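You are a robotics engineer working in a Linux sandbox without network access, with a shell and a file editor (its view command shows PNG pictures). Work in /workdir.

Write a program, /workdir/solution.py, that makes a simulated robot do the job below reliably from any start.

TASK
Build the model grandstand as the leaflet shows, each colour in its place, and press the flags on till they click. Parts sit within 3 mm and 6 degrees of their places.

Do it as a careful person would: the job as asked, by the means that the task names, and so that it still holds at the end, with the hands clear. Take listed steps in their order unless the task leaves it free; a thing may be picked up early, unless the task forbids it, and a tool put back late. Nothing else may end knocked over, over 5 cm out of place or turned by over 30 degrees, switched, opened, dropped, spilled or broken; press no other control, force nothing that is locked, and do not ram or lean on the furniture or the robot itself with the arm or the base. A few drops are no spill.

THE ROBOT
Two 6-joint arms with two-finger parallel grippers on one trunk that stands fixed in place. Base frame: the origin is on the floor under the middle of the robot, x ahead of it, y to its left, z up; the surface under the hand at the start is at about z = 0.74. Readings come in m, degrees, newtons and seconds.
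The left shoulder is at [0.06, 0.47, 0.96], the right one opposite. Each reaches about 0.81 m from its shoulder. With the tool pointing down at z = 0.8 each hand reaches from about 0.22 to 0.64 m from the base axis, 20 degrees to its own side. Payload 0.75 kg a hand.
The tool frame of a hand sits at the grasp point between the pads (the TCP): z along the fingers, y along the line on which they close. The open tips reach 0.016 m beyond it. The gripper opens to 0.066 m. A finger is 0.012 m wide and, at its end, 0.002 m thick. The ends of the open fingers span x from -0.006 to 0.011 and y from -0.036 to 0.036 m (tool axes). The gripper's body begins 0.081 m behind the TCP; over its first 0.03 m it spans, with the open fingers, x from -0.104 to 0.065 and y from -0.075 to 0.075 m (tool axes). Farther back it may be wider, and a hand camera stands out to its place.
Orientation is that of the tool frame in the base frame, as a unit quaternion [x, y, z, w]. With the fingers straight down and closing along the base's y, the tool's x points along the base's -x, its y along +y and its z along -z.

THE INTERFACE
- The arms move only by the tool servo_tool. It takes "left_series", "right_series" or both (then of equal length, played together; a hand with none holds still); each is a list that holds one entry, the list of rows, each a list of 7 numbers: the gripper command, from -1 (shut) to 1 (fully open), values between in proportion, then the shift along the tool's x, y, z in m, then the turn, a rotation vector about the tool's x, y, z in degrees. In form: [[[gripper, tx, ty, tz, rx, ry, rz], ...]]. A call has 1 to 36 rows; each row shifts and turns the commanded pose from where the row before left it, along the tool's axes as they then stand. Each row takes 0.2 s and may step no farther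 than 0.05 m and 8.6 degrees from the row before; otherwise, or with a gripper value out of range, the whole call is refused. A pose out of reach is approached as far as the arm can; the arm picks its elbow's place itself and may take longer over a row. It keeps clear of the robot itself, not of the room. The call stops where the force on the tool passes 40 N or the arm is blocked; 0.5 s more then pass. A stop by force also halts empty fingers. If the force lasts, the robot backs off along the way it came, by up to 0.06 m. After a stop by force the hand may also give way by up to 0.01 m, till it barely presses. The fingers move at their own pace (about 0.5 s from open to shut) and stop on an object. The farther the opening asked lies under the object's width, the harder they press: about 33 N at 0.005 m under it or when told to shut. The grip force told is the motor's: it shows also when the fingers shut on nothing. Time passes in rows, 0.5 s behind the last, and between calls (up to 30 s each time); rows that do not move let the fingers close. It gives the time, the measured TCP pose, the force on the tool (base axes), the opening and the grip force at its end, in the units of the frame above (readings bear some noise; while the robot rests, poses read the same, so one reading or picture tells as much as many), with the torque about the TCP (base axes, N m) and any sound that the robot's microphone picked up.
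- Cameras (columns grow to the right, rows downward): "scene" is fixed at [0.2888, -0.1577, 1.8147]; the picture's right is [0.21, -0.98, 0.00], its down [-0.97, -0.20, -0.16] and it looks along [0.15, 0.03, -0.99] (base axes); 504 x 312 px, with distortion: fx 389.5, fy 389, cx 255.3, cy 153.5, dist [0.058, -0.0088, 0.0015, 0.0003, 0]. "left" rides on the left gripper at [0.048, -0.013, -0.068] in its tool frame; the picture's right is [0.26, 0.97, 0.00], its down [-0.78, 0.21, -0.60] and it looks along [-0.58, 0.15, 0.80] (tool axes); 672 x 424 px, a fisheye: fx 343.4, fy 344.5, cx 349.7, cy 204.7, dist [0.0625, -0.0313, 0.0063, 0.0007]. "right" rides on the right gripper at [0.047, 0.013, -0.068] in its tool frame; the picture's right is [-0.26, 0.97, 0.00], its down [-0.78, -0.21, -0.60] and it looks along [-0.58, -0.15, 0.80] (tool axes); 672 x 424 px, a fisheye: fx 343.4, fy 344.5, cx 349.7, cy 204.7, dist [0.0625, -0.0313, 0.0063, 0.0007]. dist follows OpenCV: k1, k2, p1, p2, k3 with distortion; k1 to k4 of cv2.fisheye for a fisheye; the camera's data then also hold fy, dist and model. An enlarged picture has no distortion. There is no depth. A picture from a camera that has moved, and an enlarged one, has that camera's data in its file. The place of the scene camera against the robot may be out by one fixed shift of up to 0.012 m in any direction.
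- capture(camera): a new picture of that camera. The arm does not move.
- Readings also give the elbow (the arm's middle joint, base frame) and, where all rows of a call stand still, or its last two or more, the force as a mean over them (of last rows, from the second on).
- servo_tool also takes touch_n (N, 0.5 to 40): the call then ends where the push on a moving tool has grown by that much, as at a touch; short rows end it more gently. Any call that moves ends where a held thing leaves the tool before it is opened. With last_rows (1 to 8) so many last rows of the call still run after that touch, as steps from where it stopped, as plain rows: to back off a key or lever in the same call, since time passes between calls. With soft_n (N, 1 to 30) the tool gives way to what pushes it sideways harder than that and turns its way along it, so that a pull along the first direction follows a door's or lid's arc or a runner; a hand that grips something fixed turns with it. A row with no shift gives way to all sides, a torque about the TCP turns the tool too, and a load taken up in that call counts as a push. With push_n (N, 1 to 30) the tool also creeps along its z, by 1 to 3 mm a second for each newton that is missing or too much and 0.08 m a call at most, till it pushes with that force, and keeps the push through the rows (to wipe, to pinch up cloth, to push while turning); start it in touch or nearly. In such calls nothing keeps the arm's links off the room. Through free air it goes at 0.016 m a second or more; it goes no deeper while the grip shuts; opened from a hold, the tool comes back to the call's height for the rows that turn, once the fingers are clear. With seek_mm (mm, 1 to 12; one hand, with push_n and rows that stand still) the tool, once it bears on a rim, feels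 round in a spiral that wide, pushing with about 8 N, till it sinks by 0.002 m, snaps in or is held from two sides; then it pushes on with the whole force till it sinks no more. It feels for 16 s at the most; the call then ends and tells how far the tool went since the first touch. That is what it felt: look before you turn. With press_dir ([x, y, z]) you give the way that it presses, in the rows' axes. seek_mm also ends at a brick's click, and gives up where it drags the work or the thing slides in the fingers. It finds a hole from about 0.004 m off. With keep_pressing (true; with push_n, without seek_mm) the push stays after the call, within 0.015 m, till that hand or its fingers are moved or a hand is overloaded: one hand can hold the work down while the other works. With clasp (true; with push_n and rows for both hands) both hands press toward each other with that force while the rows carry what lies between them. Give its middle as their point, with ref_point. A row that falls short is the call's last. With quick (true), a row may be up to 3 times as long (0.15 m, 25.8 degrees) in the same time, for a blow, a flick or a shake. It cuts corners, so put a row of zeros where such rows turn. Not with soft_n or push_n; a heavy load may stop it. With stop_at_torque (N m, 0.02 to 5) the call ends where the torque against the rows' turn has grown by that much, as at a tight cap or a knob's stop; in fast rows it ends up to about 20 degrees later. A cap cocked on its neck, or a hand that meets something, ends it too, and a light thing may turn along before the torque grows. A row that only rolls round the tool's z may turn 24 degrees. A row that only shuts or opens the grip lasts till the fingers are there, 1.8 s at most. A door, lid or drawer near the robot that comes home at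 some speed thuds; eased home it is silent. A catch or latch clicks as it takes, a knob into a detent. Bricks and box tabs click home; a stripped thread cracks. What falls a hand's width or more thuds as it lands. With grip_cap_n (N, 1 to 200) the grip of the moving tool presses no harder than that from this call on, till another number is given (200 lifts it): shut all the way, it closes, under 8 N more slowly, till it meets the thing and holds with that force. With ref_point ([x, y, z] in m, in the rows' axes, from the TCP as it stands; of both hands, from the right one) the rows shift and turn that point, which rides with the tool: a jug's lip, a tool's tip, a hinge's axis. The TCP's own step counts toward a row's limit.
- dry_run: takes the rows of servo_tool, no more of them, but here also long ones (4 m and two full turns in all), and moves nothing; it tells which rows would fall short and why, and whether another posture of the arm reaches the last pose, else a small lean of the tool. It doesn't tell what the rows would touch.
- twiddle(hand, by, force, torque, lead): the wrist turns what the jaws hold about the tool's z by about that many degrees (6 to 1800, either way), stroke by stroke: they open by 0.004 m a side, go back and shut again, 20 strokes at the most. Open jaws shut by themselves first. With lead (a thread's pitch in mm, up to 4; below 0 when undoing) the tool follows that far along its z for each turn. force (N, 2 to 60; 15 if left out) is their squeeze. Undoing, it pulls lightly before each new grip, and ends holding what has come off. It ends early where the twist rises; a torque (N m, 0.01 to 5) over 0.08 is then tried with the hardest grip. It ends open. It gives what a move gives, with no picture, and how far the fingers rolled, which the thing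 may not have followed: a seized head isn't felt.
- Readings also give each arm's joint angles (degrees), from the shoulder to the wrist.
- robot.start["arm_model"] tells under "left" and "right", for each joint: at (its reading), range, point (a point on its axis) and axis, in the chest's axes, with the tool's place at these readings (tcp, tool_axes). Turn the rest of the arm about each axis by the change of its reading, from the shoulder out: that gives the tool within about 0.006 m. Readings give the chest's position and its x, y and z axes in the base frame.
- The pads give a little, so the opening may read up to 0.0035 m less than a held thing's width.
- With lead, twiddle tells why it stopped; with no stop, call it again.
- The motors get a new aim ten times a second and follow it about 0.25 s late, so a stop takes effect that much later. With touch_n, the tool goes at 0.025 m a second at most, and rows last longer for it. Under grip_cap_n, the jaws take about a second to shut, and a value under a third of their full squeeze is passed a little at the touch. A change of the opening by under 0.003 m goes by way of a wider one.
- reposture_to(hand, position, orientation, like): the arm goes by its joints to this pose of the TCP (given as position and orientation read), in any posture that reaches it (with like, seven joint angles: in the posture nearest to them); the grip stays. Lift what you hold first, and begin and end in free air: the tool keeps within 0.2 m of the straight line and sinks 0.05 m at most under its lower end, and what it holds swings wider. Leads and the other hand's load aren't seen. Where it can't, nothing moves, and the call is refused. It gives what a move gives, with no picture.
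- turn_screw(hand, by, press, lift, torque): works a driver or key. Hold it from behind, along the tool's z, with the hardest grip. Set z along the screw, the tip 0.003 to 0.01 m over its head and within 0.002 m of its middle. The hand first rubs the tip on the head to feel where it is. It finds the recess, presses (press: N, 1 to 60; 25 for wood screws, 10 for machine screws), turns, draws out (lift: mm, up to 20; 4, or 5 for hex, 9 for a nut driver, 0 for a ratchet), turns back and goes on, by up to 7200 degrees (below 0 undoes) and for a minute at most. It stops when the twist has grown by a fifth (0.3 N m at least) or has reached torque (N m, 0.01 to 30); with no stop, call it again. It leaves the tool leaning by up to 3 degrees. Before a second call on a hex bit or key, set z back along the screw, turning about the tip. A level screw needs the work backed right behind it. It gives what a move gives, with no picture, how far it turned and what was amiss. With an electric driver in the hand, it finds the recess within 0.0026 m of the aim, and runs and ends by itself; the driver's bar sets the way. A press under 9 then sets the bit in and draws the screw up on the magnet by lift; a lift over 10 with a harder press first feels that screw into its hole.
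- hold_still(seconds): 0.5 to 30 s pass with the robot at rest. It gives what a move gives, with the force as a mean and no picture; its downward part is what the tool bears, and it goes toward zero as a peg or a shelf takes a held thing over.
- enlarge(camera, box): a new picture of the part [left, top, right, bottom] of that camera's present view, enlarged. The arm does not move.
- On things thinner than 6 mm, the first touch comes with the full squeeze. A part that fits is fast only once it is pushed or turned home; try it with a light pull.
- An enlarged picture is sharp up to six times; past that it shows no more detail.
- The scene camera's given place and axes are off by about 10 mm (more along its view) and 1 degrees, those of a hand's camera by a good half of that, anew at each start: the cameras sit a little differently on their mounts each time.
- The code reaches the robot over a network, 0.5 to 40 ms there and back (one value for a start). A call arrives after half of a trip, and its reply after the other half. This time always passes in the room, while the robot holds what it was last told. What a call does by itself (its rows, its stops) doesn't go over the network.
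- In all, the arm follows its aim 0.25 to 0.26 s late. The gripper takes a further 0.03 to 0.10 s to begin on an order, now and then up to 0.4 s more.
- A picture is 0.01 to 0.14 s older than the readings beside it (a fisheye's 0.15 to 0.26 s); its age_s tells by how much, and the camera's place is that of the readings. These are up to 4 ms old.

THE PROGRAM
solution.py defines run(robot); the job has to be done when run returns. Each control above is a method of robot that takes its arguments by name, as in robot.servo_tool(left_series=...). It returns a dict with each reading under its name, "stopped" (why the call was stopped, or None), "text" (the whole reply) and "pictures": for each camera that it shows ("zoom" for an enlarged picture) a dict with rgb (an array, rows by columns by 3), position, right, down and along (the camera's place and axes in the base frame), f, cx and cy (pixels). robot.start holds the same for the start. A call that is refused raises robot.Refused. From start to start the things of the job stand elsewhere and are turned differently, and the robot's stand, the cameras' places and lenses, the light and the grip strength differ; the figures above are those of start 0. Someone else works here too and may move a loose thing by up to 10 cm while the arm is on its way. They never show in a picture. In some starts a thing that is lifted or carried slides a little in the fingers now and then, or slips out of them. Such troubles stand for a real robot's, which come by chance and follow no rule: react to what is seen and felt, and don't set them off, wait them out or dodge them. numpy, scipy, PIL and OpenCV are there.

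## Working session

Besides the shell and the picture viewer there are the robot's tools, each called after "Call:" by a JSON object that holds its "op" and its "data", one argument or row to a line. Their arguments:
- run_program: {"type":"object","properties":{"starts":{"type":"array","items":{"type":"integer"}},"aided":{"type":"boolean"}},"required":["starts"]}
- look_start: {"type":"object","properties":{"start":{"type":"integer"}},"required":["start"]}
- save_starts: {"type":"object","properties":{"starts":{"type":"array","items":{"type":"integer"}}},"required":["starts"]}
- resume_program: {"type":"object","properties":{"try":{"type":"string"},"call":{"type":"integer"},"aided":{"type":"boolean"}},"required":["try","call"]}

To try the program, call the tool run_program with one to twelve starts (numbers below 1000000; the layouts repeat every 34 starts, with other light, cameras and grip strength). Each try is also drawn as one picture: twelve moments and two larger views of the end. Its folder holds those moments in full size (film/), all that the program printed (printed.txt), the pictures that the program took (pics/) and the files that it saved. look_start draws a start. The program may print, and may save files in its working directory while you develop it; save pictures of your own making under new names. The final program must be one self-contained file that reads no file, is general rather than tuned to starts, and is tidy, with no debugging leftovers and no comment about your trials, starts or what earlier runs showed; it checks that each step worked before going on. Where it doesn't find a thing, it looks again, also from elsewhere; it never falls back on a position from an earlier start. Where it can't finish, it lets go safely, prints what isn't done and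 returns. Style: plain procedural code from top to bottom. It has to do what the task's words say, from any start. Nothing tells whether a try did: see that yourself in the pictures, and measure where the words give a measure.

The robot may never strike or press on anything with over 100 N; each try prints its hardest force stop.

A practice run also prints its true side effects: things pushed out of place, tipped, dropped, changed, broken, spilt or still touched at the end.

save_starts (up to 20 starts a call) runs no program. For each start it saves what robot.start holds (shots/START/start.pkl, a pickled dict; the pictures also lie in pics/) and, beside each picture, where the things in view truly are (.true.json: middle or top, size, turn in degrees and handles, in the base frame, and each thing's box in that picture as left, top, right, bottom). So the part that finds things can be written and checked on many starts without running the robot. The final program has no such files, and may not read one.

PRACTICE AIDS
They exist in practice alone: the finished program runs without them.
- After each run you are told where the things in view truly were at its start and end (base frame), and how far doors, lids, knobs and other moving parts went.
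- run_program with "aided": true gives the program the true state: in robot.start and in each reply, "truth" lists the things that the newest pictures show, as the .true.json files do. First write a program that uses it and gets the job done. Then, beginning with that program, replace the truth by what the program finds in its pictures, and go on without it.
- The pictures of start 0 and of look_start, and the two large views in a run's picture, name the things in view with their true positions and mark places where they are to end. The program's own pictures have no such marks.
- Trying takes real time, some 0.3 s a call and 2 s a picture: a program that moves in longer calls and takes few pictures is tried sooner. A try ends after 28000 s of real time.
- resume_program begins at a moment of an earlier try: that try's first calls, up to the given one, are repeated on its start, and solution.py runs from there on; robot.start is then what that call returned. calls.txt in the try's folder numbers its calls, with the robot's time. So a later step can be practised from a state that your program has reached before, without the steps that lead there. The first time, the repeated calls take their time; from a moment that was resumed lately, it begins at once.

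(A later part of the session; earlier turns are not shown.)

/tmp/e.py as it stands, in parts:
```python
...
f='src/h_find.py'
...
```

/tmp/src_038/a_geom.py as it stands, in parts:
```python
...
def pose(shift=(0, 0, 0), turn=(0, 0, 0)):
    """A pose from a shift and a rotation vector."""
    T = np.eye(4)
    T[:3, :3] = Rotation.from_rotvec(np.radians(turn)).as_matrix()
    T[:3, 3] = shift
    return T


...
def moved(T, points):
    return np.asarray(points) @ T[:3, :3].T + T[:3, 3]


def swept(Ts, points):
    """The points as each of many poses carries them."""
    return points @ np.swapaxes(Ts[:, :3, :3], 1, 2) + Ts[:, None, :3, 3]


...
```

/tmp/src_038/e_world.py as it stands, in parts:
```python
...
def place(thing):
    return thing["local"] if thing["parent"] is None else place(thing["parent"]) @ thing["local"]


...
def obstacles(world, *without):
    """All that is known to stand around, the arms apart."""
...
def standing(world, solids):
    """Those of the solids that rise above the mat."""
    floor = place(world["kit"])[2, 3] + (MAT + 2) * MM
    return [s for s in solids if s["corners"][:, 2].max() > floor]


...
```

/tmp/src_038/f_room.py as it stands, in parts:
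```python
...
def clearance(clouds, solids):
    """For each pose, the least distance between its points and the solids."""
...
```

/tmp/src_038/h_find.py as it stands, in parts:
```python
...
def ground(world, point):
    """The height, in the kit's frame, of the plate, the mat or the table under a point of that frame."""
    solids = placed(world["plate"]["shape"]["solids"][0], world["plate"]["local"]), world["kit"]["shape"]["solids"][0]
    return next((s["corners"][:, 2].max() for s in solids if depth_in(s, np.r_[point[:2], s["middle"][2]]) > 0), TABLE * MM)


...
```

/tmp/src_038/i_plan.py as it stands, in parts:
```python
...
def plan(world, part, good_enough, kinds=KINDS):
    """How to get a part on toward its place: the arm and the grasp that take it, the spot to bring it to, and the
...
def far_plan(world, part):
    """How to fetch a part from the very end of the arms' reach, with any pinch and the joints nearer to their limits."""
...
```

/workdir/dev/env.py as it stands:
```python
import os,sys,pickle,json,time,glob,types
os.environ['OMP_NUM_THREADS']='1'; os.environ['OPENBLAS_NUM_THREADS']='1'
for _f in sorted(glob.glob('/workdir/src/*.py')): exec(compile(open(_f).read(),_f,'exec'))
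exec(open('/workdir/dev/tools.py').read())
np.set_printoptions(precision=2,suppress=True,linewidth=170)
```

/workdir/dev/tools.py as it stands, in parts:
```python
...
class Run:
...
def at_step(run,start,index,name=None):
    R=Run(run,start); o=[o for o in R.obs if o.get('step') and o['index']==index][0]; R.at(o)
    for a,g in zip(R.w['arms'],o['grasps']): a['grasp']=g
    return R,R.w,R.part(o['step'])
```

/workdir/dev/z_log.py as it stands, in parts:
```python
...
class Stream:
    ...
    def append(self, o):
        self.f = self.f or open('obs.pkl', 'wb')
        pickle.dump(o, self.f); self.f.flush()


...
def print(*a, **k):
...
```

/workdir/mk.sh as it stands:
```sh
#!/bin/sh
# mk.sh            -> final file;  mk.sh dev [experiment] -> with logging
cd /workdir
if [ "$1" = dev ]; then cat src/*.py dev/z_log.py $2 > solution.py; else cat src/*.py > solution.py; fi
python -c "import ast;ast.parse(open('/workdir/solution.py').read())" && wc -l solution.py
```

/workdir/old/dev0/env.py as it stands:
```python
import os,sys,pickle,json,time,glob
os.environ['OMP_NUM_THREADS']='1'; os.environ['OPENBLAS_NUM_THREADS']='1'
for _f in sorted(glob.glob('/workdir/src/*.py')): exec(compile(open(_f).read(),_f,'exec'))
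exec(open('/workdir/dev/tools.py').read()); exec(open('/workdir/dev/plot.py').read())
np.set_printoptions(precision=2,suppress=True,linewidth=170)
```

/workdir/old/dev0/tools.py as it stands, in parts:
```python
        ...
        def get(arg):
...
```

View /workdir/runs/039_start161/film.png

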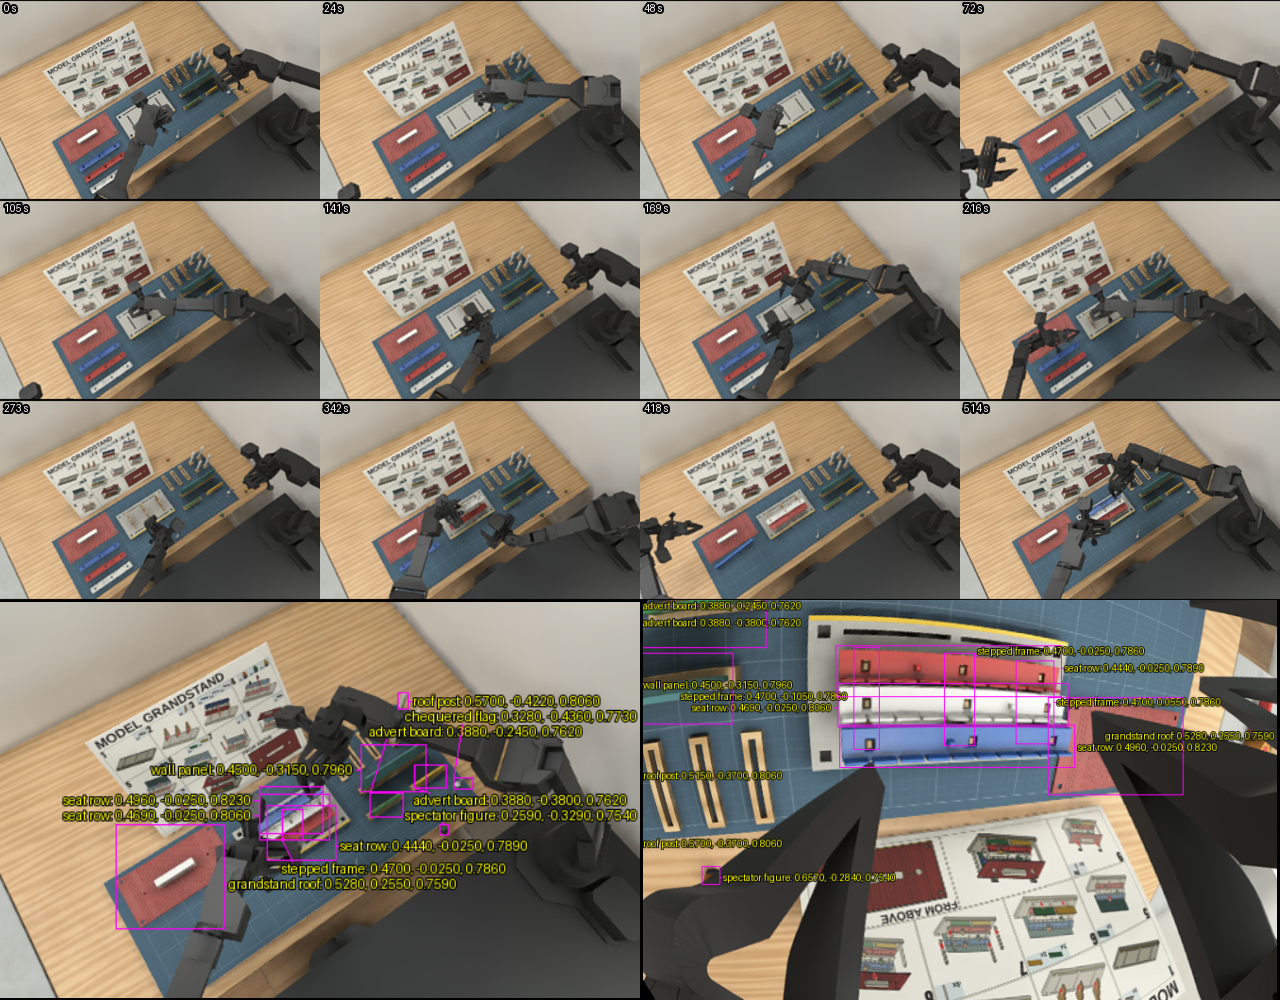

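```bash
cd /workdir && cat > /tmp/t2.py <<'EOF'
exec(open('/workdir/dev/env.py').read())
run,start=38,int(sys.argv[1])
R=Run(run,start)
steps={}
for o in R.obs:
    if o.get('step') and o['step'] not in steps: steps[o['step']]=o['index']
rng=np.random.default_rng(start)
for name in sys.argv[2:]:
    R,w,p=at_step(run,start,steps[name])
    m0=moved(p['local'],p['shape']['middle']); sol=obstacles(w,p)
    for k,rest in enumerate(p['shape']['rests']):
        out=[]
        for j in range(4):
            for _ in range(300):
                x,y=m0[:2]+rng.normal(size=2)*0.05
                p['local']=pose((x,y,ground(w,np.array([x,y,0]))),(0,0,rng.uniform(0,360)))@rest; p['parent']=w['kit']
                if clearance([(swept(place(p)[None],p['shape']['skin']),0.0)],standing(w,sol))[0]>0.002 and x>-0.2: break
            else: out.append('nospot'); continue
            pl=plan(w,p,7)
            if not np.isfinite(pl['cost']): pl=dict(far_plan(w,p),kind='far')
            out.append('%s%.0f(%d,%d)'%(pl.get('kind','')[:1],pl['cost'],x*1000,y*1000))
        print(name,np.round(rest[2,:3],1),out,flush=True)
EOF
(timeout 400 python /tmp/t2.py 153 "right frame" "yellow board" "back left post" roof > /tmp/o1 2>&1 &
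timeout 400 python /tmp/t2.py 162 "green figure" "left flag" > /tmp/o2 2>&1 ; wait); sleep 5; cat /tmp/o1 /tmp/o2
```

```text
right frame [0. 1. 0.] ['finf(166,-352)', 'h25(165,-266)', 'h24(169,-281)', 'finf(165,-416)']
right frame [-0. -1.  0.] ['finf(174,-253)', 'finf(161,-335)', 'finf(163,-304)', 'h26(183,-307)']
yellow board [1. 0. 0.] ['h14(-147,-223)', 'h13(-170,-247)', 'h13(-67,-432)', 'h16(-17,-445)']
yellow board [-1.  0.  0.] ['h14(-87,-450)', 'h13(-149,-432)', 'h13(-188,-383)', 'h15(19,-437)']
back left post [-1.  0.  0.] ['h7(3,-463)', 'p13(167,-359)', 'h10(146,-358)', 'p6(10,-371)']
back left post [0. 1. 0.] ['h18(69,-368)', 'p12(186,-360)', 'h16(132,-339)', 'h7(42,-446)']
back left post [1. 0. 0.] ['finf(54,-431)', 'h13(110,-323)', 'p7(1,-476)', 'p7(64,-315)']
back left post [-0. -1.  0.] ['h8(188,-419)', 'h10(185,-333)', 'p10(150,-332)', 'h7(-31,-445)']
roof [0. 0. 1.] ['b1(69,257)', 'b1(67,301)', 'b1(-82,319)', 'b1(148,317)']
green figure [-1.  0. -0.] ['b5(-167,-421)', 'r9(-173,-318)', 'b4(-182,-419)', 'r9(-173,-448)']
green figure [0. 1. 0.] ['r21(-115,-390)', 'r10(-183,-455)', 'h15(-168,-419)', 'r21(-175,-422)']
green figure [-0. -1.  0.] ['p9(-193,-452)', 'p8(-177,-270)', 'p9(-143,-426)', 'p8(-121,-507)']
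green figure [ 0.9  0.  -0.4] ['h11(-187,-386)', 'h12(-163,-442)', 'h10(-191,-308)', 'h11(-181,-388)']
green figure [0. 0. 1.] ['b2(-175,-380)', 'b3(-128,-413)', 'b4(-136,-408)', 'b3(-176,-409)']
green figure [-0.  0. -1.] ['h11(-187,-397)', 'h12(-107,-431)', 'h11(-189,-368)', 'h12(-112,-439)']
left flag [ 1.   0.  -0.1] ['r10(-173,-95)', 'h13(-121,-57)', 'h10(-146,-130)', 'h13(-159,-116)']
left flag [-1.   0.  -0.1] ['r10(-161,12)', 'finf(-96,-90)', 'b10(-128,-111)', 'r10(-180,-144)']
left flag [-0.  -1.  -0.1] ['h15(-169,-101)', 'r21(-151,-98)', 'h15(-155,-170)', 'h15(-125,-68)']
left flag [0.  0.9 0.5] ['r6(-166,-100)', 'r11(-134,-47)', 'b3(-179,-62)', 'b3(-179,-1)']
left flag [0. 0. 1.] ['r5(-175,-104)', 'r10(-86,-91)', 'b3(-143,-87)', 'r7(-100,-20)']
```

```bash
cd /workdir && ./mk.sh && cp solution.py /tmp/final_040.py && head -30 solution.py && grep -n "open(\|pickle\|import " solution.py && awk 'length>140' solution.py | wc -l
```

```text
2581 solution.py
"""Builds the model grandstand.

The hand cameras measure every part by fitting a model of its edges to their
pictures. Each part is gripped, brought over its place, lined up by sight, put
in by touch and checked by sight. Lengths are in metres, angles in degrees and
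poses are 4 x 4 matrices.
"""
import functools
import itertools
import re

import cv2
import numpy as np
from scipy import fft
from scipy.linalg import block_diag
from scipy.spatial import ConvexHull
from scipy.spatial.transform import Rotation

MM = 0.001
UP = np.array([0.0, 0.0, 1.0])
RANDOM = np.random.default_rng(0)


# ---------------------------------------------------------------- geometry

def pose(shift=(0, 0, 0), turn=(0, 0, 0)):
    """A pose from a shift and a rotation vector."""
    T = np.eye(4)
    T[:3, :3] = Rotation.from_rotvec(np.radians(turn)).as_matrix()
    T[:3, 3] = shift
8:import functools
9:import itertools
10:import re
12:import cv2
13:import numpy as np
14:from scipy import fft
15:from scipy.linalg import block_diag
16:from scipy.spatial import ConvexHull
17:from scipy.spatial.transform import Rotation
9
```

Call:
{"op": "run_program", "data": {
  "starts": [170,171,172,173,174,175,176,177,178,179,180,181]
}}

```text
start 170: the program ran to its end; ended at 1477 s after 909 calls; force stops 0; side effects: none; picture: runs/040_start170/film.png
truly, at the start (base frame, m): stepped frame middle [0.595, -0.255, 0.78], turned -90.0 degrees; stepped frame middle [0.595, -0.307, 0.78], turned -90.0 degrees; stepped frame middle [0.595, -0.359, 0.78], turned -90.0 degrees; seat row middle [0.416, 0.205, 0.755], turned -90.0 degrees; spectator figure middle [0.394, -0.055, 0.76], turned 94.0 degrees; seat row middle [0.362, 0.205, 0.755], turned -90.0 degrees; seat row middle [0.47, 0.205, 0.755], turned -90.0 degrees; spectator figure middle [0.464, -0.247, 0.76], turned -173.0 degrees; wall panel middle [0.5, -0.365, 0.796], turned -90.0 degrees; advert board middle [0.438, -0.43, 0.762], turned -90.0 degrees; advert board middle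 [0.438, -0.295, 0.762], turned -90.0 degrees; roof post middle [0.565, -0.42, 0.806], turned -90.0 degrees; roof post middle [0.565, -0.472, 0.806], turned -90.0 degrees; roof post middle [0.62, -0.42, 0.806], turned -90.0 degrees; roof post middle [0.62, -0.472, 0.806], turned -90.0 degrees; grandstand roof middle [0.578, 0.205, 0.759], turned -90.0 degrees
truly, at the end (base frame, m): stepped frame middle [0.521, 0.005, 0.786], turned -90.0 degrees; stepped frame middle [0.521, -0.075, 0.786], turned -90.0 degrees; stepped frame middle [0.521, -0.155, 0.786], turned -90.0 degrees; seat row middle [0.495, -0.075, 0.789], turned -90.0 degrees; spectator figure middle [0.492, -0.115, 0.803], turned -90.0 degrees; seat row middle [0.521, -0.075, 0.806], turned -90.0 degrees; spectator figure middle [0.518, -0.034, 0.82], turned -90.0 degrees; seat row middle [0.546, -0.075, 0.823], turned -90.0 degrees; spectator figure middle [0.543, -0.096, 0.837], turned -90.0 degrees; wall panel middle [0.573, -0.075, 0.802], turned -90.0 degrees; advert board middle [0.468, -0.024, 0.768], turned -90.0 degrees; advert board middle [0.468, -0.126, 0.768], turned -90.0 degrees; roof post middle [0.574, 0.038, 0.812], turned 90.0 degrees; roof post middle [0.574, -0.188, 0.812], turned 0.0 degrees; roof post middle [0.468, 0.038, 0.812], turned 0.0 degrees; roof post middle [0.468, -0.188, 0.812], turned -90.0 degrees
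the left arm was stopped: stopped in row 7 (left hand): the held thing left the tool; the commanded pose is now the measured one

start 171: the program ran to its end; ended at 1125 s after 703 calls; force stops 0; side effects: none; picture: runs/040_start171/film.png
truly, at the start (base frame, m): stepped frame middle [0.495, -0.255, 0.78], turned -90.0 degrees; stepped frame middle [0.495, -0.307, 0.78], turned -90.0 degrees; stepped frame middle [0.495, -0.359, 0.78], turned -90.0 degrees; seat row middle [0.316, 0.205, 0.755], turned -90.0 degrees; spectator figure middle [0.451, -0.591, 0.754], turned 69.0 degrees; seat row middle [0.262, 0.205, 0.755], turned -90.0 degrees; spectator figure middle [0.282, -0.032, 0.76], turned 131.0 degrees; seat row middle [0.37, 0.205, 0.755], turned -90.0 degrees; spectator figure middle [0.288, 0.001, 0.76], turned 94.0 degrees; wall panel middle [0.4, -0.365, 0.796], turned -90.0 degrees; advert board middle [0.338, -0.43, 0.762], turned -90.0 degrees; advert board middle [0.338, -0.295, 0.762], turned -90.0 degrees; roof post middle [0.465, -0.42, 0.806], turned -90.0 degrees; roof post middle [0.465, -0.472, 0.806], turned -90.0 degrees; roof post middle [0.52, -0.42, 0.806], turned -90.0 degrees; roof post middle [0.52, -0.472, 0.806], turned -90.0 degrees
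truly, at the end (base frame, m): stepped frame middle [0.42, 0.005, 0.786], turned -90.0 degrees; stepped frame middle [0.421, -0.075, 0.786], turned -90.0 degrees; stepped frame middle [0.421, -0.155, 0.786], turned -90.0 degrees; seat row middle [0.395, -0.075, 0.789], turned -90.0 degrees; spectator figure middle [0.392, -0.115, 0.803], turned -90.0 degrees; seat row middle [0.421, -0.075, 0.806], turned -90.0 degrees; spectator figure middle [0.417, -0.035, 0.82], turned -90.0 degrees; seat row middle [0.447, -0.075, 0.823], turned -90.0 degrees; spectator figure middle [0.444, -0.095, 0.837], turned -90.0 degrees; wall panel middle [0.473, -0.075, 0.802], turned -90.0 degrees; advert board middle [0.367, -0.024, 0.768], turned -90.0 degrees; advert board middle [0.367, -0.126, 0.768], turned -90.0 degrees; roof post middle [0.473, 0.038, 0.812], turned 90.0 degrees; roof post middle [0.473, -0.188, 0.812], turned 0.0 degrees; roof post middle [0.368, 0.038, 0.812], turned 90.0 degrees; roof post middle [0.368, -0.188, 0.812], turned -180.0 degrees

start 172: the program ran to its end; ended at 1260 s after 795 calls; force stops 0; side effects: none; picture: runs/040_start172/film.png
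truly, at the start (base frame, m): stepped frame middle [0.545, -0.205, 0.78], turned -90.0 degrees; stepped frame middle [0.545, -0.257, 0.78], turned -90.0 degrees; stepped frame middle [0.545, -0.309, 0.78], turned -90.0 degrees; seat row middle [0.366, 0.255, 0.755], turned -90.0 degrees; spectator figure middle [0.379, -0.115, 0.76], turned 93.0 degrees; seat row middle [0.3, 0.153, 0.755], turned 105.0 degrees; spectator figure middle [0.377, -0.001, 0.76], turned -168.0 degrees; seat row middle [0.42, 0.255, 0.755], turned -90.0 degrees; spectator figure middle [0.654, -0.26, 0.754], turned -15.0 degrees; wall panel middle [0.45, -0.315, 0.796], turned -90.0 degrees; advert board middle [0.388, -0.38, 0.762], turned -90.0 degrees; advert board middle [0.388, -0.245, 0.762], turned -90.0 degrees; roof post middle [0.515, -0.37, 0.806], turned -90.0 degrees; roof post middle [0.515, -0.422, 0.806], turned -90.0 degrees; roof post middle [0.57, -0.37, 0.806], turned -90.0 degrees; roof post middle [0.57, -0.422, 0.806], turned -90.0 degrees
truly, at the end (base frame, m): stepped frame middle [0.471, 0.055, 0.786], turned -90.0 degrees; stepped frame middle [0.471, -0.025, 0.786], turned -90.0 degrees; stepped frame middle [0.47, -0.105, 0.786], turned -90.0 degrees; seat row middle [0.445, -0.025, 0.789], turned -90.0 degrees; spectator figure middle [0.442, -0.065, 0.803], turned -90.0 degrees; seat row middle [0.471, -0.025, 0.806], turned -90.0 degrees; spectator figure middle [0.468, 0.016, 0.82], turned -90.0 degrees; seat row middle [0.497, -0.026, 0.823], turned -90.0 degrees; spectator figure middle [0.494, -0.046, 0.837], turned -90.0 degrees; wall panel middle [0.523, -0.026, 0.802], turned -90.0 degrees; advert board middle [0.417, 0.025, 0.768], turned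 -90.0 degrees; advert board middle [0.417, -0.077, 0.768], turned -90.0 degrees; roof post middle [0.523, 0.087, 0.812], turned -180.0 degrees; roof post middle [0.523, -0.139, 0.812], turned 0.0 degrees; roof post middle [0.417, 0.087, 0.812], turned 90.0 degrees; roof post middle [0.417, -0.139, 0.812], turned 180.0 degrees

start 173: the program ran to its end; ended at 1231 s after 750 calls; force stops 0; side effects: none; picture: runs/040_start173/film.png
truly, at the start (base frame, m): stepped frame middle [0.545, -0.255, 0.78], turned -90.0 degrees; stepped frame middle [0.545, -0.307, 0.78], turned -90.0 degrees; stepped frame middle [0.545, -0.359, 0.78], turned -90.0 degrees; seat row middle [0.35, 0.23, 0.755], turned 85.0 degrees; spectator figure middle [0.476, -0.562, 0.754], turned 177.0 degrees; seat row middle [0.268, 0.252, 0.753], turned 89.0 degrees; spectator figure middle [0.352, -0.225, 0.76], turned 158.0 degrees; seat row middle [0.42, 0.205, 0.755], turned -90.0 degrees; spectator figure middle [0.284, -0.407, 0.76], turned -29.0 degrees; wall panel middle [0.45, -0.365, 0.796], turned -90.0 degrees; advert board middle [0.388, -0.43, 0.762], turned -90.0 degrees; advert board middle [0.388, -0.295, 0.762], turned -90.0 degrees; roof post middle [0.515, -0.42, 0.806], turned -90.0 degrees; roof post middle [0.515, -0.472, 0.806], turned -90.0 degrees; roof post middle [0.57, -0.42, 0.806], turned -90.0 degrees; roof post middle [0.57, -0.472, 0.806], turned -90.0 degrees
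truly, at the end (base frame, m): stepped frame middle [0.471, 0.005, 0.786], turned -90.0 degrees; stepped frame middle [0.471, -0.075, 0.786], turned -90.0 degrees; stepped frame middle [0.471, -0.155, 0.786], turned -90.0 degrees; seat row middle [0.445, -0.074, 0.789], turned -90.0 degrees; spectator figure middle [0.442, -0.114, 0.803], turned -90.0 degrees; seat row middle [0.471, -0.075, 0.806], turned -90.0 degrees; spectator figure middle [0.468, -0.034, 0.82], turned -90.0 degrees; seat row middle [0.497, -0.074, 0.823], turned -90.0 degrees; spectator figure middle [0.493, -0.094, 0.837], turned -91.0 degrees; wall panel middle [0.524, -0.075, 0.802], turned -90.0 degrees; advert board middle [0.417, -0.024, 0.768], turned -90.0 degrees; advert board middle [0.418, -0.126, 0.768], turned -90.0 degrees; roof post middle [0.523, 0.038, 0.812], turned 90.0 degrees; roof post middle [0.523, -0.188, 0.812], turned 0.0 degrees; roof post middle [0.417, 0.038, 0.812], turned 90.0 degrees; roof post middle [0.417, -0.188, 0.812], turned 180.0 degrees

start 174: the program ran to its end; ended at 1337 s after 823 calls; force stops 0; side effects: none; picture: runs/040_start174/film.png
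truly, at the start (base frame, m): stepped frame middle [0.545, -0.305, 0.78], turned -90.0 degrees; stepped frame middle [0.545, -0.357, 0.78], turned -90.0 degrees; stepped frame middle [0.545, -0.409, 0.78], turned -90.0 degrees; seat row middle [0.365, 0.215, 0.755], turned -83.0 degrees; spectator figure middle [0.254, -0.472, 0.749], turned 98.0 degrees; seat row middle [0.273, 0.094, 0.755], turned 84.0 degrees; spectator figure middle [0.474, -0.625, 0.754], turned 170.0 degrees; seat row middle [0.424, 0.121, 0.755], turned 88.0 degrees; spectator figure middle [0.302, -0.079, 0.76], turned 43.0 degrees; wall panel middle [0.45, -0.415, 0.796], turned -90.0 degrees; advert board middle [0.388, -0.48, 0.762], turned -90.0 degrees; advert board middle [0.388, -0.345, 0.762], turned -90.0 degrees; roof post middle [0.515, -0.47, 0.806], turned -90.0 degrees; roof post middle [0.515, -0.522, 0.806], turned -90.0 degrees; roof post middle [0.57, -0.47, 0.806], turned -90.0 degrees; roof post middle [0.57, -0.522, 0.806], turned -90.0 degrees
truly, at the end (base frame, m): stepped frame middle [0.47, -0.045, 0.786], turned -90.0 degrees; stepped frame middle [0.471, -0.125, 0.786], turned -90.0 degrees; stepped frame middle [0.471, -0.205, 0.786], turned -90.0 degrees; seat row middle [0.445, -0.124, 0.789], turned -90.0 degrees; spectator figure middle [0.442, -0.164, 0.803], turned -90.0 degrees; seat row middle [0.47, -0.125, 0.806], turned -90.0 degrees; spectator figure middle [0.467, -0.086, 0.82], turned -90.0 degrees; seat row middle [0.496, -0.124, 0.823], turned -90.0 degrees; spectator figure middle [0.494, -0.144, 0.837], turned -90.0 degrees; wall panel middle [0.521, -0.125, 0.802], turned -90.0 degrees; advert board middle [0.417, -0.074, 0.768],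 turned -90.0 degrees; advert board middle [0.418, -0.176, 0.768], turned -90.0 degrees; roof post middle [0.523, -0.012, 0.812], turned 90.0 degrees; roof post middle [0.523, -0.238, 0.812], turned 0.0 degrees; roof post middle [0.418, -0.012, 0.812], turned 90.0 degrees; roof post middle [0.417, -0.238, 0.812], turned -180.0 degrees

start 175: the program ran to its end; ended at 1308 s after 789 calls; force stops 0; side effects: none; picture: runs/040_start175/film.png
truly, at the start (base frame, m): stepped frame middle [0.545, -0.255, 0.78], turned -90.0 degrees; stepped frame middle [0.545, -0.307, 0.78], turned -90.0 degrees; stepped frame middle [0.545, -0.359, 0.78], turned -90.0 degrees; seat row middle [0.367, 0.11, 0.755], turned 93.0 degrees; spectator figure middle [0.415, -0.313, 0.76], turned 53.0 degrees; seat row middle [0.312, 0.205, 0.755], turned -90.0 degrees; spectator figure middle [0.285, -0.009, 0.76], turned 140.0 degrees; seat row middle [0.42, 0.205, 0.755], turned -90.0 degrees; spectator figure middle [0.284, -0.092, 0.76], turned 26.0 degrees; wall panel middle [0.45, -0.365, 0.796], turned -90.0 degrees; advert board middle [0.388, -0.43, 0.762], turned -90.0 degrees; advert board middle [0.388, -0.295, 0.762], turned -90.0 degrees; roof post middle [0.515, -0.42, 0.806], turned -90.0 degrees; roof post middle [0.515, -0.472, 0.806], turned -90.0 degrees; roof post middle [0.57, -0.42, 0.806], turned -90.0 degrees; roof post middle [0.57, -0.472, 0.806], turned -90.0 degrees
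truly, at the end (base frame, m): stepped frame middle [0.47, 0.005, 0.786], turned -90.0 degrees; stepped frame middle [0.47, -0.075, 0.786], turned -90.0 degrees; stepped frame middle [0.47, -0.155, 0.786], turned -90.0 degrees; seat row middle [0.445, -0.075, 0.789], turned -90.0 degrees; spectator figure middle [0.442, -0.115, 0.803], turned -90.0 degrees; seat row middle [0.47, -0.074, 0.806], turned -90.0 degrees; spectator figure middle [0.468, -0.034, 0.82], turned -90.0 degrees; seat row middle [0.496, -0.075, 0.823], turned -90.0 degrees; spectator figure middle [0.494, -0.095, 0.837], turned -90.0 degrees; wall panel middle [0.523, -0.075, 0.802], turned -90.0 degrees; advert board middle [0.417, -0.024, 0.768], turned -90.0 degrees; advert board middle [0.417, -0.126, 0.768], turned -90.0 degrees; roof post middle [0.523, 0.038, 0.812], turned 90.0 degrees; roof post middle [0.523, -0.188, 0.812], turned 0.0 degrees; roof post middle [0.417, 0.038, 0.812], turned 90.0 degrees; roof post middle [0.417, -0.188, 0.812], turned -180.0 degrees

start 176: the program ran to its end; ended at 1341 s after 811 calls; force stops 0; side effects: none; picture: runs/040_start176/film.png
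truly, at the start (base frame, m): stepped frame middle [0.595, -0.305, 0.78], turned -90.0 degrees; stepped frame middle [0.595, -0.357, 0.78], turned -90.0 degrees; stepped frame middle [0.595, -0.409, 0.78], turned -90.0 degrees; seat row middle [0.416, 0.155, 0.755], turned -90.0 degrees; spectator figure middle [0.345, -0.291, 0.76], turned -132.0 degrees; seat row middle [0.362, 0.155, 0.755], turned -90.0 degrees; spectator figure middle [0.501, -0.648, 0.754], turned 38.0 degrees; seat row middle [0.469, 0.198, 0.755], turned 88.0 degrees; spectator figure middle [0.405, -0.224, 0.76], turned -103.0 degrees; wall panel middle [0.5, -0.415, 0.796], turned -90.0 degrees; advert board middle [0.438, -0.48, 0.762], turned -90.0 degrees; advert board middle [0.438, -0.345, 0.762], turned -90.0 degrees; roof post middle [0.565, -0.47, 0.806], turned -90.0 degrees; roof post middle [0.565, -0.522, 0.806], turned -90.0 degrees; roof post middle [0.62, -0.47, 0.806], turned -90.0 degrees; roof post middle [0.62, -0.522, 0.806], turned -90.0 degrees
truly, at the end (base frame, m): stepped frame middle [0.52, -0.045, 0.786], turned -90.0 degrees; stepped frame middle [0.52, -0.125, 0.786], turned -90.0 degrees; seat row middle [0.495, -0.124, 0.789], turned -90.0 degrees; spectator figure middle [0.492, -0.164, 0.803], turned -90.0 degrees; seat row middle [0.521, -0.124, 0.806], turned -90.0 degrees; seat row middle [0.546, -0.125, 0.823], turned -90.0 degrees; spectator figure middle [0.543, -0.146, 0.837], turned -90.0 degrees; wall panel middle [0.573, -0.125, 0.802], turned -90.0 degrees; advert board middle [0.467, -0.074, 0.768], turned -90.0 degrees; advert board middle [0.467, -0.176, 0.768], turned -90.0 degrees; roof post middle [0.467, -0.012, 0.812], turned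 0.0 degrees; roof post middle [0.468, -0.238, 0.812], turned -90.0 degrees; grandstand roof middle [0.521, -0.125, 0.877], turned -90.0 degrees; chequered flag middle [0.521, -0.054, 0.895], turned -90.0 degrees; chequered flag middle [0.521, -0.216, 0.895], turned -90.0 degrees

start 177: the program ran to its end; ended at 1317 s after 818 calls; force stops 0; side effects: none; picture: runs/040_start177/film.png
truly, at the start (base frame, m): stepped frame middle [0.545, -0.205, 0.78], turned -90.0 degrees; stepped frame middle [0.545, -0.257, 0.78], turned -90.0 degrees; stepped frame middle [0.545, -0.309, 0.78], turned -90.0 degrees; seat row middle [0.366, 0.255, 0.755], turned -90.0 degrees; spectator figure middle [0.543, -0.359, 0.76], turned -3.0 degrees; seat row middle [0.301, 0.296, 0.755], turned -85.0 degrees; spectator figure middle [0.281, -0.056, 0.76], turned 43.0 degrees; seat row middle [0.42, 0.255, 0.755], turned -90.0 degrees; spectator figure middle [0.265, -0.257, 0.757], turned -82.0 degrees; wall panel middle [0.45, -0.315, 0.796], turned -90.0 degrees; advert board middle [0.388, -0.38, 0.762], turned -90.0 degrees; advert board middle [0.388, -0.245, 0.762], turned -90.0 degrees; roof post middle [0.515, -0.37, 0.806], turned -90.0 degrees; roof post middle [0.515, -0.422, 0.806], turned -90.0 degrees; roof post middle [0.57, -0.37, 0.806], turned -90.0 degrees; roof post middle [0.57, -0.422, 0.806], turned -90.0 degrees
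truly, at the end (base frame, m): stepped frame middle [0.469, 0.057, 0.786], turned -90.0 degrees; stepped frame middle [0.469, -0.023, 0.786], turned -90.0 degrees; stepped frame middle [0.469, -0.103, 0.786], turned -90.0 degrees; seat row middle [0.444, -0.023, 0.789], turned -90.0 degrees; spectator figure middle [0.441, -0.063, 0.803], turned -90.0 degrees; seat row middle [0.47, -0.023, 0.806], turned -90.0 degrees; spectator figure middle [0.467, 0.017, 0.82], turned -91.0 degrees; seat row middle [0.496, -0.023, 0.823], turned -90.0 degrees; spectator figure middle [0.493, -0.043, 0.837], turned -90.0 degrees; wall panel middle [0.522, -0.023, 0.802], turned -90.0 degrees; advert board middle [0.416, 0.028, 0.768], turned -90.0 degrees; advert board middle [0.416, -0.074, 0.768], turned -90.0 degrees; roof post middle [0.522, 0.09, 0.812], turned -180.0 degrees; roof post middle [0.522, -0.136, 0.812], turned 0.0 degrees; roof post middle [0.416, 0.09, 0.812], turned 91.0 degrees; roof post middle [0.416, -0.136, 0.812], turned 180.0 degrees

start 178: the program ran to its end; ended at 1281 s after 814 calls; force stops 0; side effects: none; picture: runs/040_start178/film.png
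truly, at the start (base frame, m): stepped frame middle [0.545, -0.205, 0.78], turned -90.0 degrees; stepped frame middle [0.545, -0.257, 0.78], turned -90.0 degrees; stepped frame middle [0.545, -0.309, 0.78], turned -90.0 degrees; seat row middle [0.366, 0.255, 0.755], turned -90.0 degrees; spectator figure middle [0.287, -0.467, 0.754], turned -6.0 degrees; seat row middle [0.284, 0.142, 0.755], turned -76.0 degrees; spectator figure middle [0.343, -0.337, 0.76], turned -118.0 degrees; seat row middle [0.42, 0.255, 0.755], turned -90.0 degrees; spectator figure middle [0.439, -0.497, 0.754], turned 10.0 degrees; wall panel middle [0.45, -0.315, 0.796], turned -90.0 degrees; advert board middle [0.388, -0.38, 0.762], turned -90.0 degrees; advert board middle [0.388, -0.245, 0.762], turned -90.0 degrees; roof post middle [0.515, -0.37, 0.806], turned -90.0 degrees; roof post middle [0.515, -0.422, 0.806], turned -90.0 degrees; roof post middle [0.57, -0.37, 0.806], turned -90.0 degrees; roof post middle [0.57, -0.422, 0.806], turned -90.0 degrees
truly, at the end (base frame, m): stepped frame middle [0.471, 0.056, 0.786], turned -90.0 degrees; stepped frame middle [0.471, -0.024, 0.786], turned -90.0 degrees; stepped frame middle [0.471, -0.104, 0.786], turned -90.0 degrees; seat row middle [0.445, -0.024, 0.789], turned -90.0 degrees; spectator figure middle [0.442, -0.064, 0.803], turned -90.0 degrees; seat row middle [0.471, -0.024, 0.806], turned -90.0 degrees; spectator figure middle [0.468, 0.016, 0.82], turned -90.0 degrees; seat row middle [0.497, -0.024, 0.823], turned -90.0 degrees; spectator figure middle [0.493, -0.044, 0.837], turned -90.0 degrees; wall panel middle [0.521, -0.025, 0.802], turned -90.0 degrees; advert board middle [0.418, 0.027, 0.768],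 turned -90.0 degrees; advert board middle [0.418, -0.075, 0.768], turned -90.0 degrees; roof post middle [0.524, 0.089, 0.812], turned -179.0 degrees; roof post middle [0.524, -0.138, 0.812], turned 0.0 degrees; roof post middle [0.418, 0.089, 0.812], turned 90.0 degrees; roof post middle [0.417, -0.137, 0.812], turned 180.0 degrees

start 179: the program ran to its end; ended at 1292 s after 770 calls; force stops 0; side effects: none; picture: runs/040_start179/film.png
truly, at the start (base frame, m): stepped frame middle [0.545, -0.255, 0.78], turned -90.0 degrees; stepped frame middle [0.545, -0.307, 0.78], turned -90.0 degrees; stepped frame middle [0.545, -0.359, 0.78], turned -90.0 degrees; seat row middle [0.366, 0.205, 0.755], turned -90.0 degrees; seat row middle [0.3, 0.108, 0.755], turned 92.0 degrees; spectator figure middle [0.289, -0.497, 0.76], turned -10.0 degrees; seat row middle [0.42, 0.205, 0.755], turned -90.0 degrees; spectator figure middle [0.326, -0.425, 0.76], turned 13.0 degrees; wall panel middle [0.45, -0.365, 0.796], turned -90.0 degrees; advert board middle [0.388, -0.43, 0.762], turned -90.0 degrees; advert board middle [0.388, -0.295, 0.762], turned -90.0 degrees; roof post middle [0.515, -0.42, 0.806], turned -90.0 degrees; roof post middle [0.515, -0.472, 0.806], turned -90.0 degrees; roof post middle [0.57, -0.42, 0.806], turned -90.0 degrees; roof post middle [0.57, -0.472, 0.806], turned -90.0 degrees; grandstand roof middle [0.593, 0.23, 0.759], turned -179.0 degrees
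truly, at the end (base frame, m): stepped frame middle [0.47, 0.005, 0.786], turned -90.0 degrees; stepped frame middle [0.47, -0.075, 0.786], turned -90.0 degrees; stepped frame middle [0.47, -0.155, 0.786], turned -90.0 degrees; seat row middle [0.445, -0.075, 0.789], turned -90.0 degrees; spectator figure middle [0.442, -0.115, 0.803], turned -90.0 degrees; seat row middle [0.471, -0.075, 0.806], turned -90.0 degrees; spectator figure middle [0.468, -0.035, 0.82], turned -90.0 degrees; seat row middle [0.497, -0.076, 0.823], turned -90.0 degrees; spectator figure middle [0.494, -0.095, 0.837], turned -92.0 degrees; wall panel middle [0.523, -0.075, 0.802], turned -90.0 degrees; advert board middle [0.417, -0.024, 0.768], turned -90.0 degrees; advert board middle [0.417, -0.126, 0.768], turned -90.0 degrees; roof post middle [0.523, 0.038, 0.812], turned 90.0 degrees; roof post middle [0.523, -0.188, 0.812], turned 0.0 degrees; roof post middle [0.417, 0.038, 0.812], turned 90.0 degrees; roof post middle [0.417, -0.188, 0.812], turned 0.0 degrees

start 180: the program ran to its end; ended at 1365 s after 846 calls; force stops 0; side effects: none; picture: runs/040_start180/film.png
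truly, at the start (base frame, m): stepped frame middle [0.545, -0.205, 0.78], turned -90.0 degrees; stepped frame middle [0.545, -0.257, 0.78], turned -90.0 degrees; stepped frame middle [0.545, -0.309, 0.78], turned -90.0 degrees; seat row middle [0.366, 0.255, 0.755], turned -90.0 degrees; spectator figure middle [0.31, -0.48, 0.749], turned 162.0 degrees; seat row middle [0.303, 0.172, 0.755], turned 79.0 degrees; spectator figure middle [0.483, -0.514, 0.754], turned 64.0 degrees; seat row middle [0.42, 0.255, 0.755], turned -90.0 degrees; spectator figure middle [0.295, -0.067, 0.76], turned -180.0 degrees; wall panel middle [0.45, -0.315, 0.796], turned -90.0 degrees; advert board middle [0.388, -0.38, 0.762], turned -90.0 degrees; advert board middle [0.388, -0.245, 0.762], turned -90.0 degrees; roof post middle [0.515, -0.37, 0.806], turned -90.0 degrees; roof post middle [0.515, -0.422, 0.806], turned -90.0 degrees; roof post middle [0.57, -0.37, 0.806], turned -90.0 degrees; roof post middle [0.57, -0.422, 0.806], turned -90.0 degrees
truly, at the end (base frame, m): stepped frame middle [0.468, 0.057, 0.786], turned -90.0 degrees; stepped frame middle [0.469, -0.023, 0.786], turned -90.0 degrees; stepped frame middle [0.469, -0.103, 0.786], turned -90.0 degrees; seat row middle [0.443, -0.023, 0.789], turned -90.0 degrees; spectator figure middle [0.441, -0.063, 0.803], turned -90.0 degrees; seat row middle [0.469, -0.023, 0.806], turned -90.0 degrees; spectator figure middle [0.465, 0.017, 0.82], turned -89.0 degrees; seat row middle [0.495, -0.023, 0.823], turned -90.0 degrees; spectator figure middle [0.493, -0.044, 0.837], turned -90.0 degrees; wall panel middle [0.522, -0.023, 0.802], turned -90.0 degrees; advert board middle [0.415, 0.027, 0.768], turned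 -90.0 degrees; advert board middle [0.416, -0.074, 0.768], turned -90.0 degrees; roof post middle [0.521, 0.09, 0.812], turned -180.0 degrees; roof post middle [0.522, -0.136, 0.812], turned 0.0 degrees; roof post middle [0.415, 0.089, 0.812], turned -89.0 degrees; roof post middle [0.416, -0.136, 0.812], turned -89.0 degrees

start 181: the program ran to its end; ended at 1343 s after 819 calls; force stops 0; side effects: none; picture: runs/040_start181/film.png
truly, at the start (base frame, m): stepped frame middle [0.545, -0.255, 0.78], turned -90.0 degrees; stepped frame middle [0.545, -0.307, 0.78], turned -90.0 degrees; stepped frame middle [0.545, -0.359, 0.78], turned -90.0 degrees; seat row middle [0.354, 0.274, 0.755], turned -89.0 degrees; spectator figure middle [0.634, -0.417, 0.747], turned 92.0 degrees; seat row middle [0.312, 0.205, 0.755], turned -90.0 degrees; spectator figure middle [0.345, -0.493, 0.76], turned -102.0 degrees; seat row middle [0.42, 0.205, 0.755], turned -90.0 degrees; spectator figure middle [0.287, 0.011, 0.76], turned 18.0 degrees; wall panel middle [0.45, -0.365, 0.796], turned -90.0 degrees; advert board middle [0.388, -0.43, 0.762], turned -90.0 degrees; advert board middle [0.388, -0.295, 0.762], turned -90.0 degrees; roof post middle [0.515, -0.42, 0.806], turned -90.0 degrees; roof post middle [0.515, -0.472, 0.806], turned -90.0 degrees; roof post middle [0.57, -0.42, 0.806], turned -90.0 degrees; roof post middle [0.57, -0.472, 0.806], turned -90.0 degrees
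truly, at the end (base frame, m): stepped frame middle [0.47, 0.005, 0.786], turned -90.0 degrees; stepped frame middle [0.47, -0.075, 0.786], turned -90.0 degrees; stepped frame middle [0.47, -0.155, 0.786], turned -90.0 degrees; seat row middle [0.445, -0.074, 0.789], turned -90.0 degrees; spectator figure middle [0.442, -0.114, 0.803], turned -90.0 degrees; seat row middle [0.471, -0.075, 0.806], turned -90.0 degrees; spectator figure middle [0.468, -0.035, 0.82], turned -90.0 degrees; seat row middle [0.496, -0.075, 0.823], turned -90.0 degrees; spectator figure middle [0.493, -0.095, 0.837], turned -90.0 degrees; wall panel middle [0.521, -0.075, 0.802], turned -90.0 degrees; advert board middle [0.417, -0.024, 0.768], turned -90.0 degrees; advert board middle [0.417, -0.126, 0.768], turned -90.0 degrees; roof post middle [0.523, 0.038, 0.812], turned 90.0 degrees; roof post middle [0.523, -0.188, 0.812], turned 0.0 degrees; roof post middle [0.417, 0.038, 0.812], turned -90.0 degrees; roof post middle [0.417, -0.188, 0.812], turned 180.0 degrees
```

```bash
cd /workdir; ls runs/040_start170 runs/040_start170/film; tail -3 runs/040_start170/calls.txt | cut -c1-200; for d in runs/040_*; do echo $d $(grep -ci "snap\|click" $d/calls.txt) "$(cat $d/printed.txt | cut -c1-100)"; done; ls runs/040_start170/pics | tail -4
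```

```text
runs/040_start170:
calls.txt
film
film.png
pics
printed.txt
solution.py

runs/040_start170/film:
00_0s.png
01_41s.png
02_102s.png
03_151s.png
04_217s.png
05_350s.png
06_487s.png
07_758s.png
08_895s.png
09_1048s.png
10_1299s.png
11_1477s.png
907 1468.3 s servo_tool
908 1476.1 s servo_tool
909 1476.8 s servo_tool
runs/040_start170 0 the left arm was stopped: stopped in row 7 (left hand): the held thing left the tool; the commanded 
runs/040_start171 0 
runs/040_start172 0 
runs/040_start173 0 
runs/040_start174 0 
runs/040_start175 0 
runs/040_start176 0 
runs/040_start177 0 
runs/040_start178 0 
runs/040_start179 0 
runs/040_start180 0 
runs/040_start181 0 
965_zoom.json
965_zoom.png
966_zoom.json
966_zoom.png
```

```bash
cd /workdir && cat > dev/ends.py <<'EOF'
import sys,glob,cv2,numpy as np,json
run=int(sys.argv[1]); ds=sorted(glob.glob('/workdir/runs/%03d_start*'%run)); a,b=int(sys.argv[2]),int(sys.argv[3])
tiles=[]
for d in ds[a:b]:
    f=cv2.imread(d+'/film.png'); big=f[600:1000,0:640]
    last=cv2.imread(sorted(glob.glob(d+'/film/*.png'))[-1])
    ps=sorted(glob.glob(d+'/pics/*.png'),key=lambda p:int(p.split('/')[-1].split('_')[0]))
    row=[cv2.resize(last,(440,272))]+[cv2.resize(cv2.imread(p),(430,272)) for p in ps[-2:]]
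    r=np.hstack(row); cv2.putText(r,d.split('start')[-1],(4,40),0,0.9,(0,255,255),2); tiles.append(r)
cv2.imwrite(sys.argv[4],np.vstack(tiles))
EOF
python dev/ends.py 40 0 4 /tmp/e1.png; python dev/ends.py 40 4 8 /tmp/e2.png; python dev/ends.py 40 8 12 /tmp/e3.png; python -c "
import cv2,glob
print(cv2.imread(sorted(glob.glob('/workdir/runs/040_start170/film/*.png'))[-1]).shape)"
```

```text
(400, 640, 3)
```

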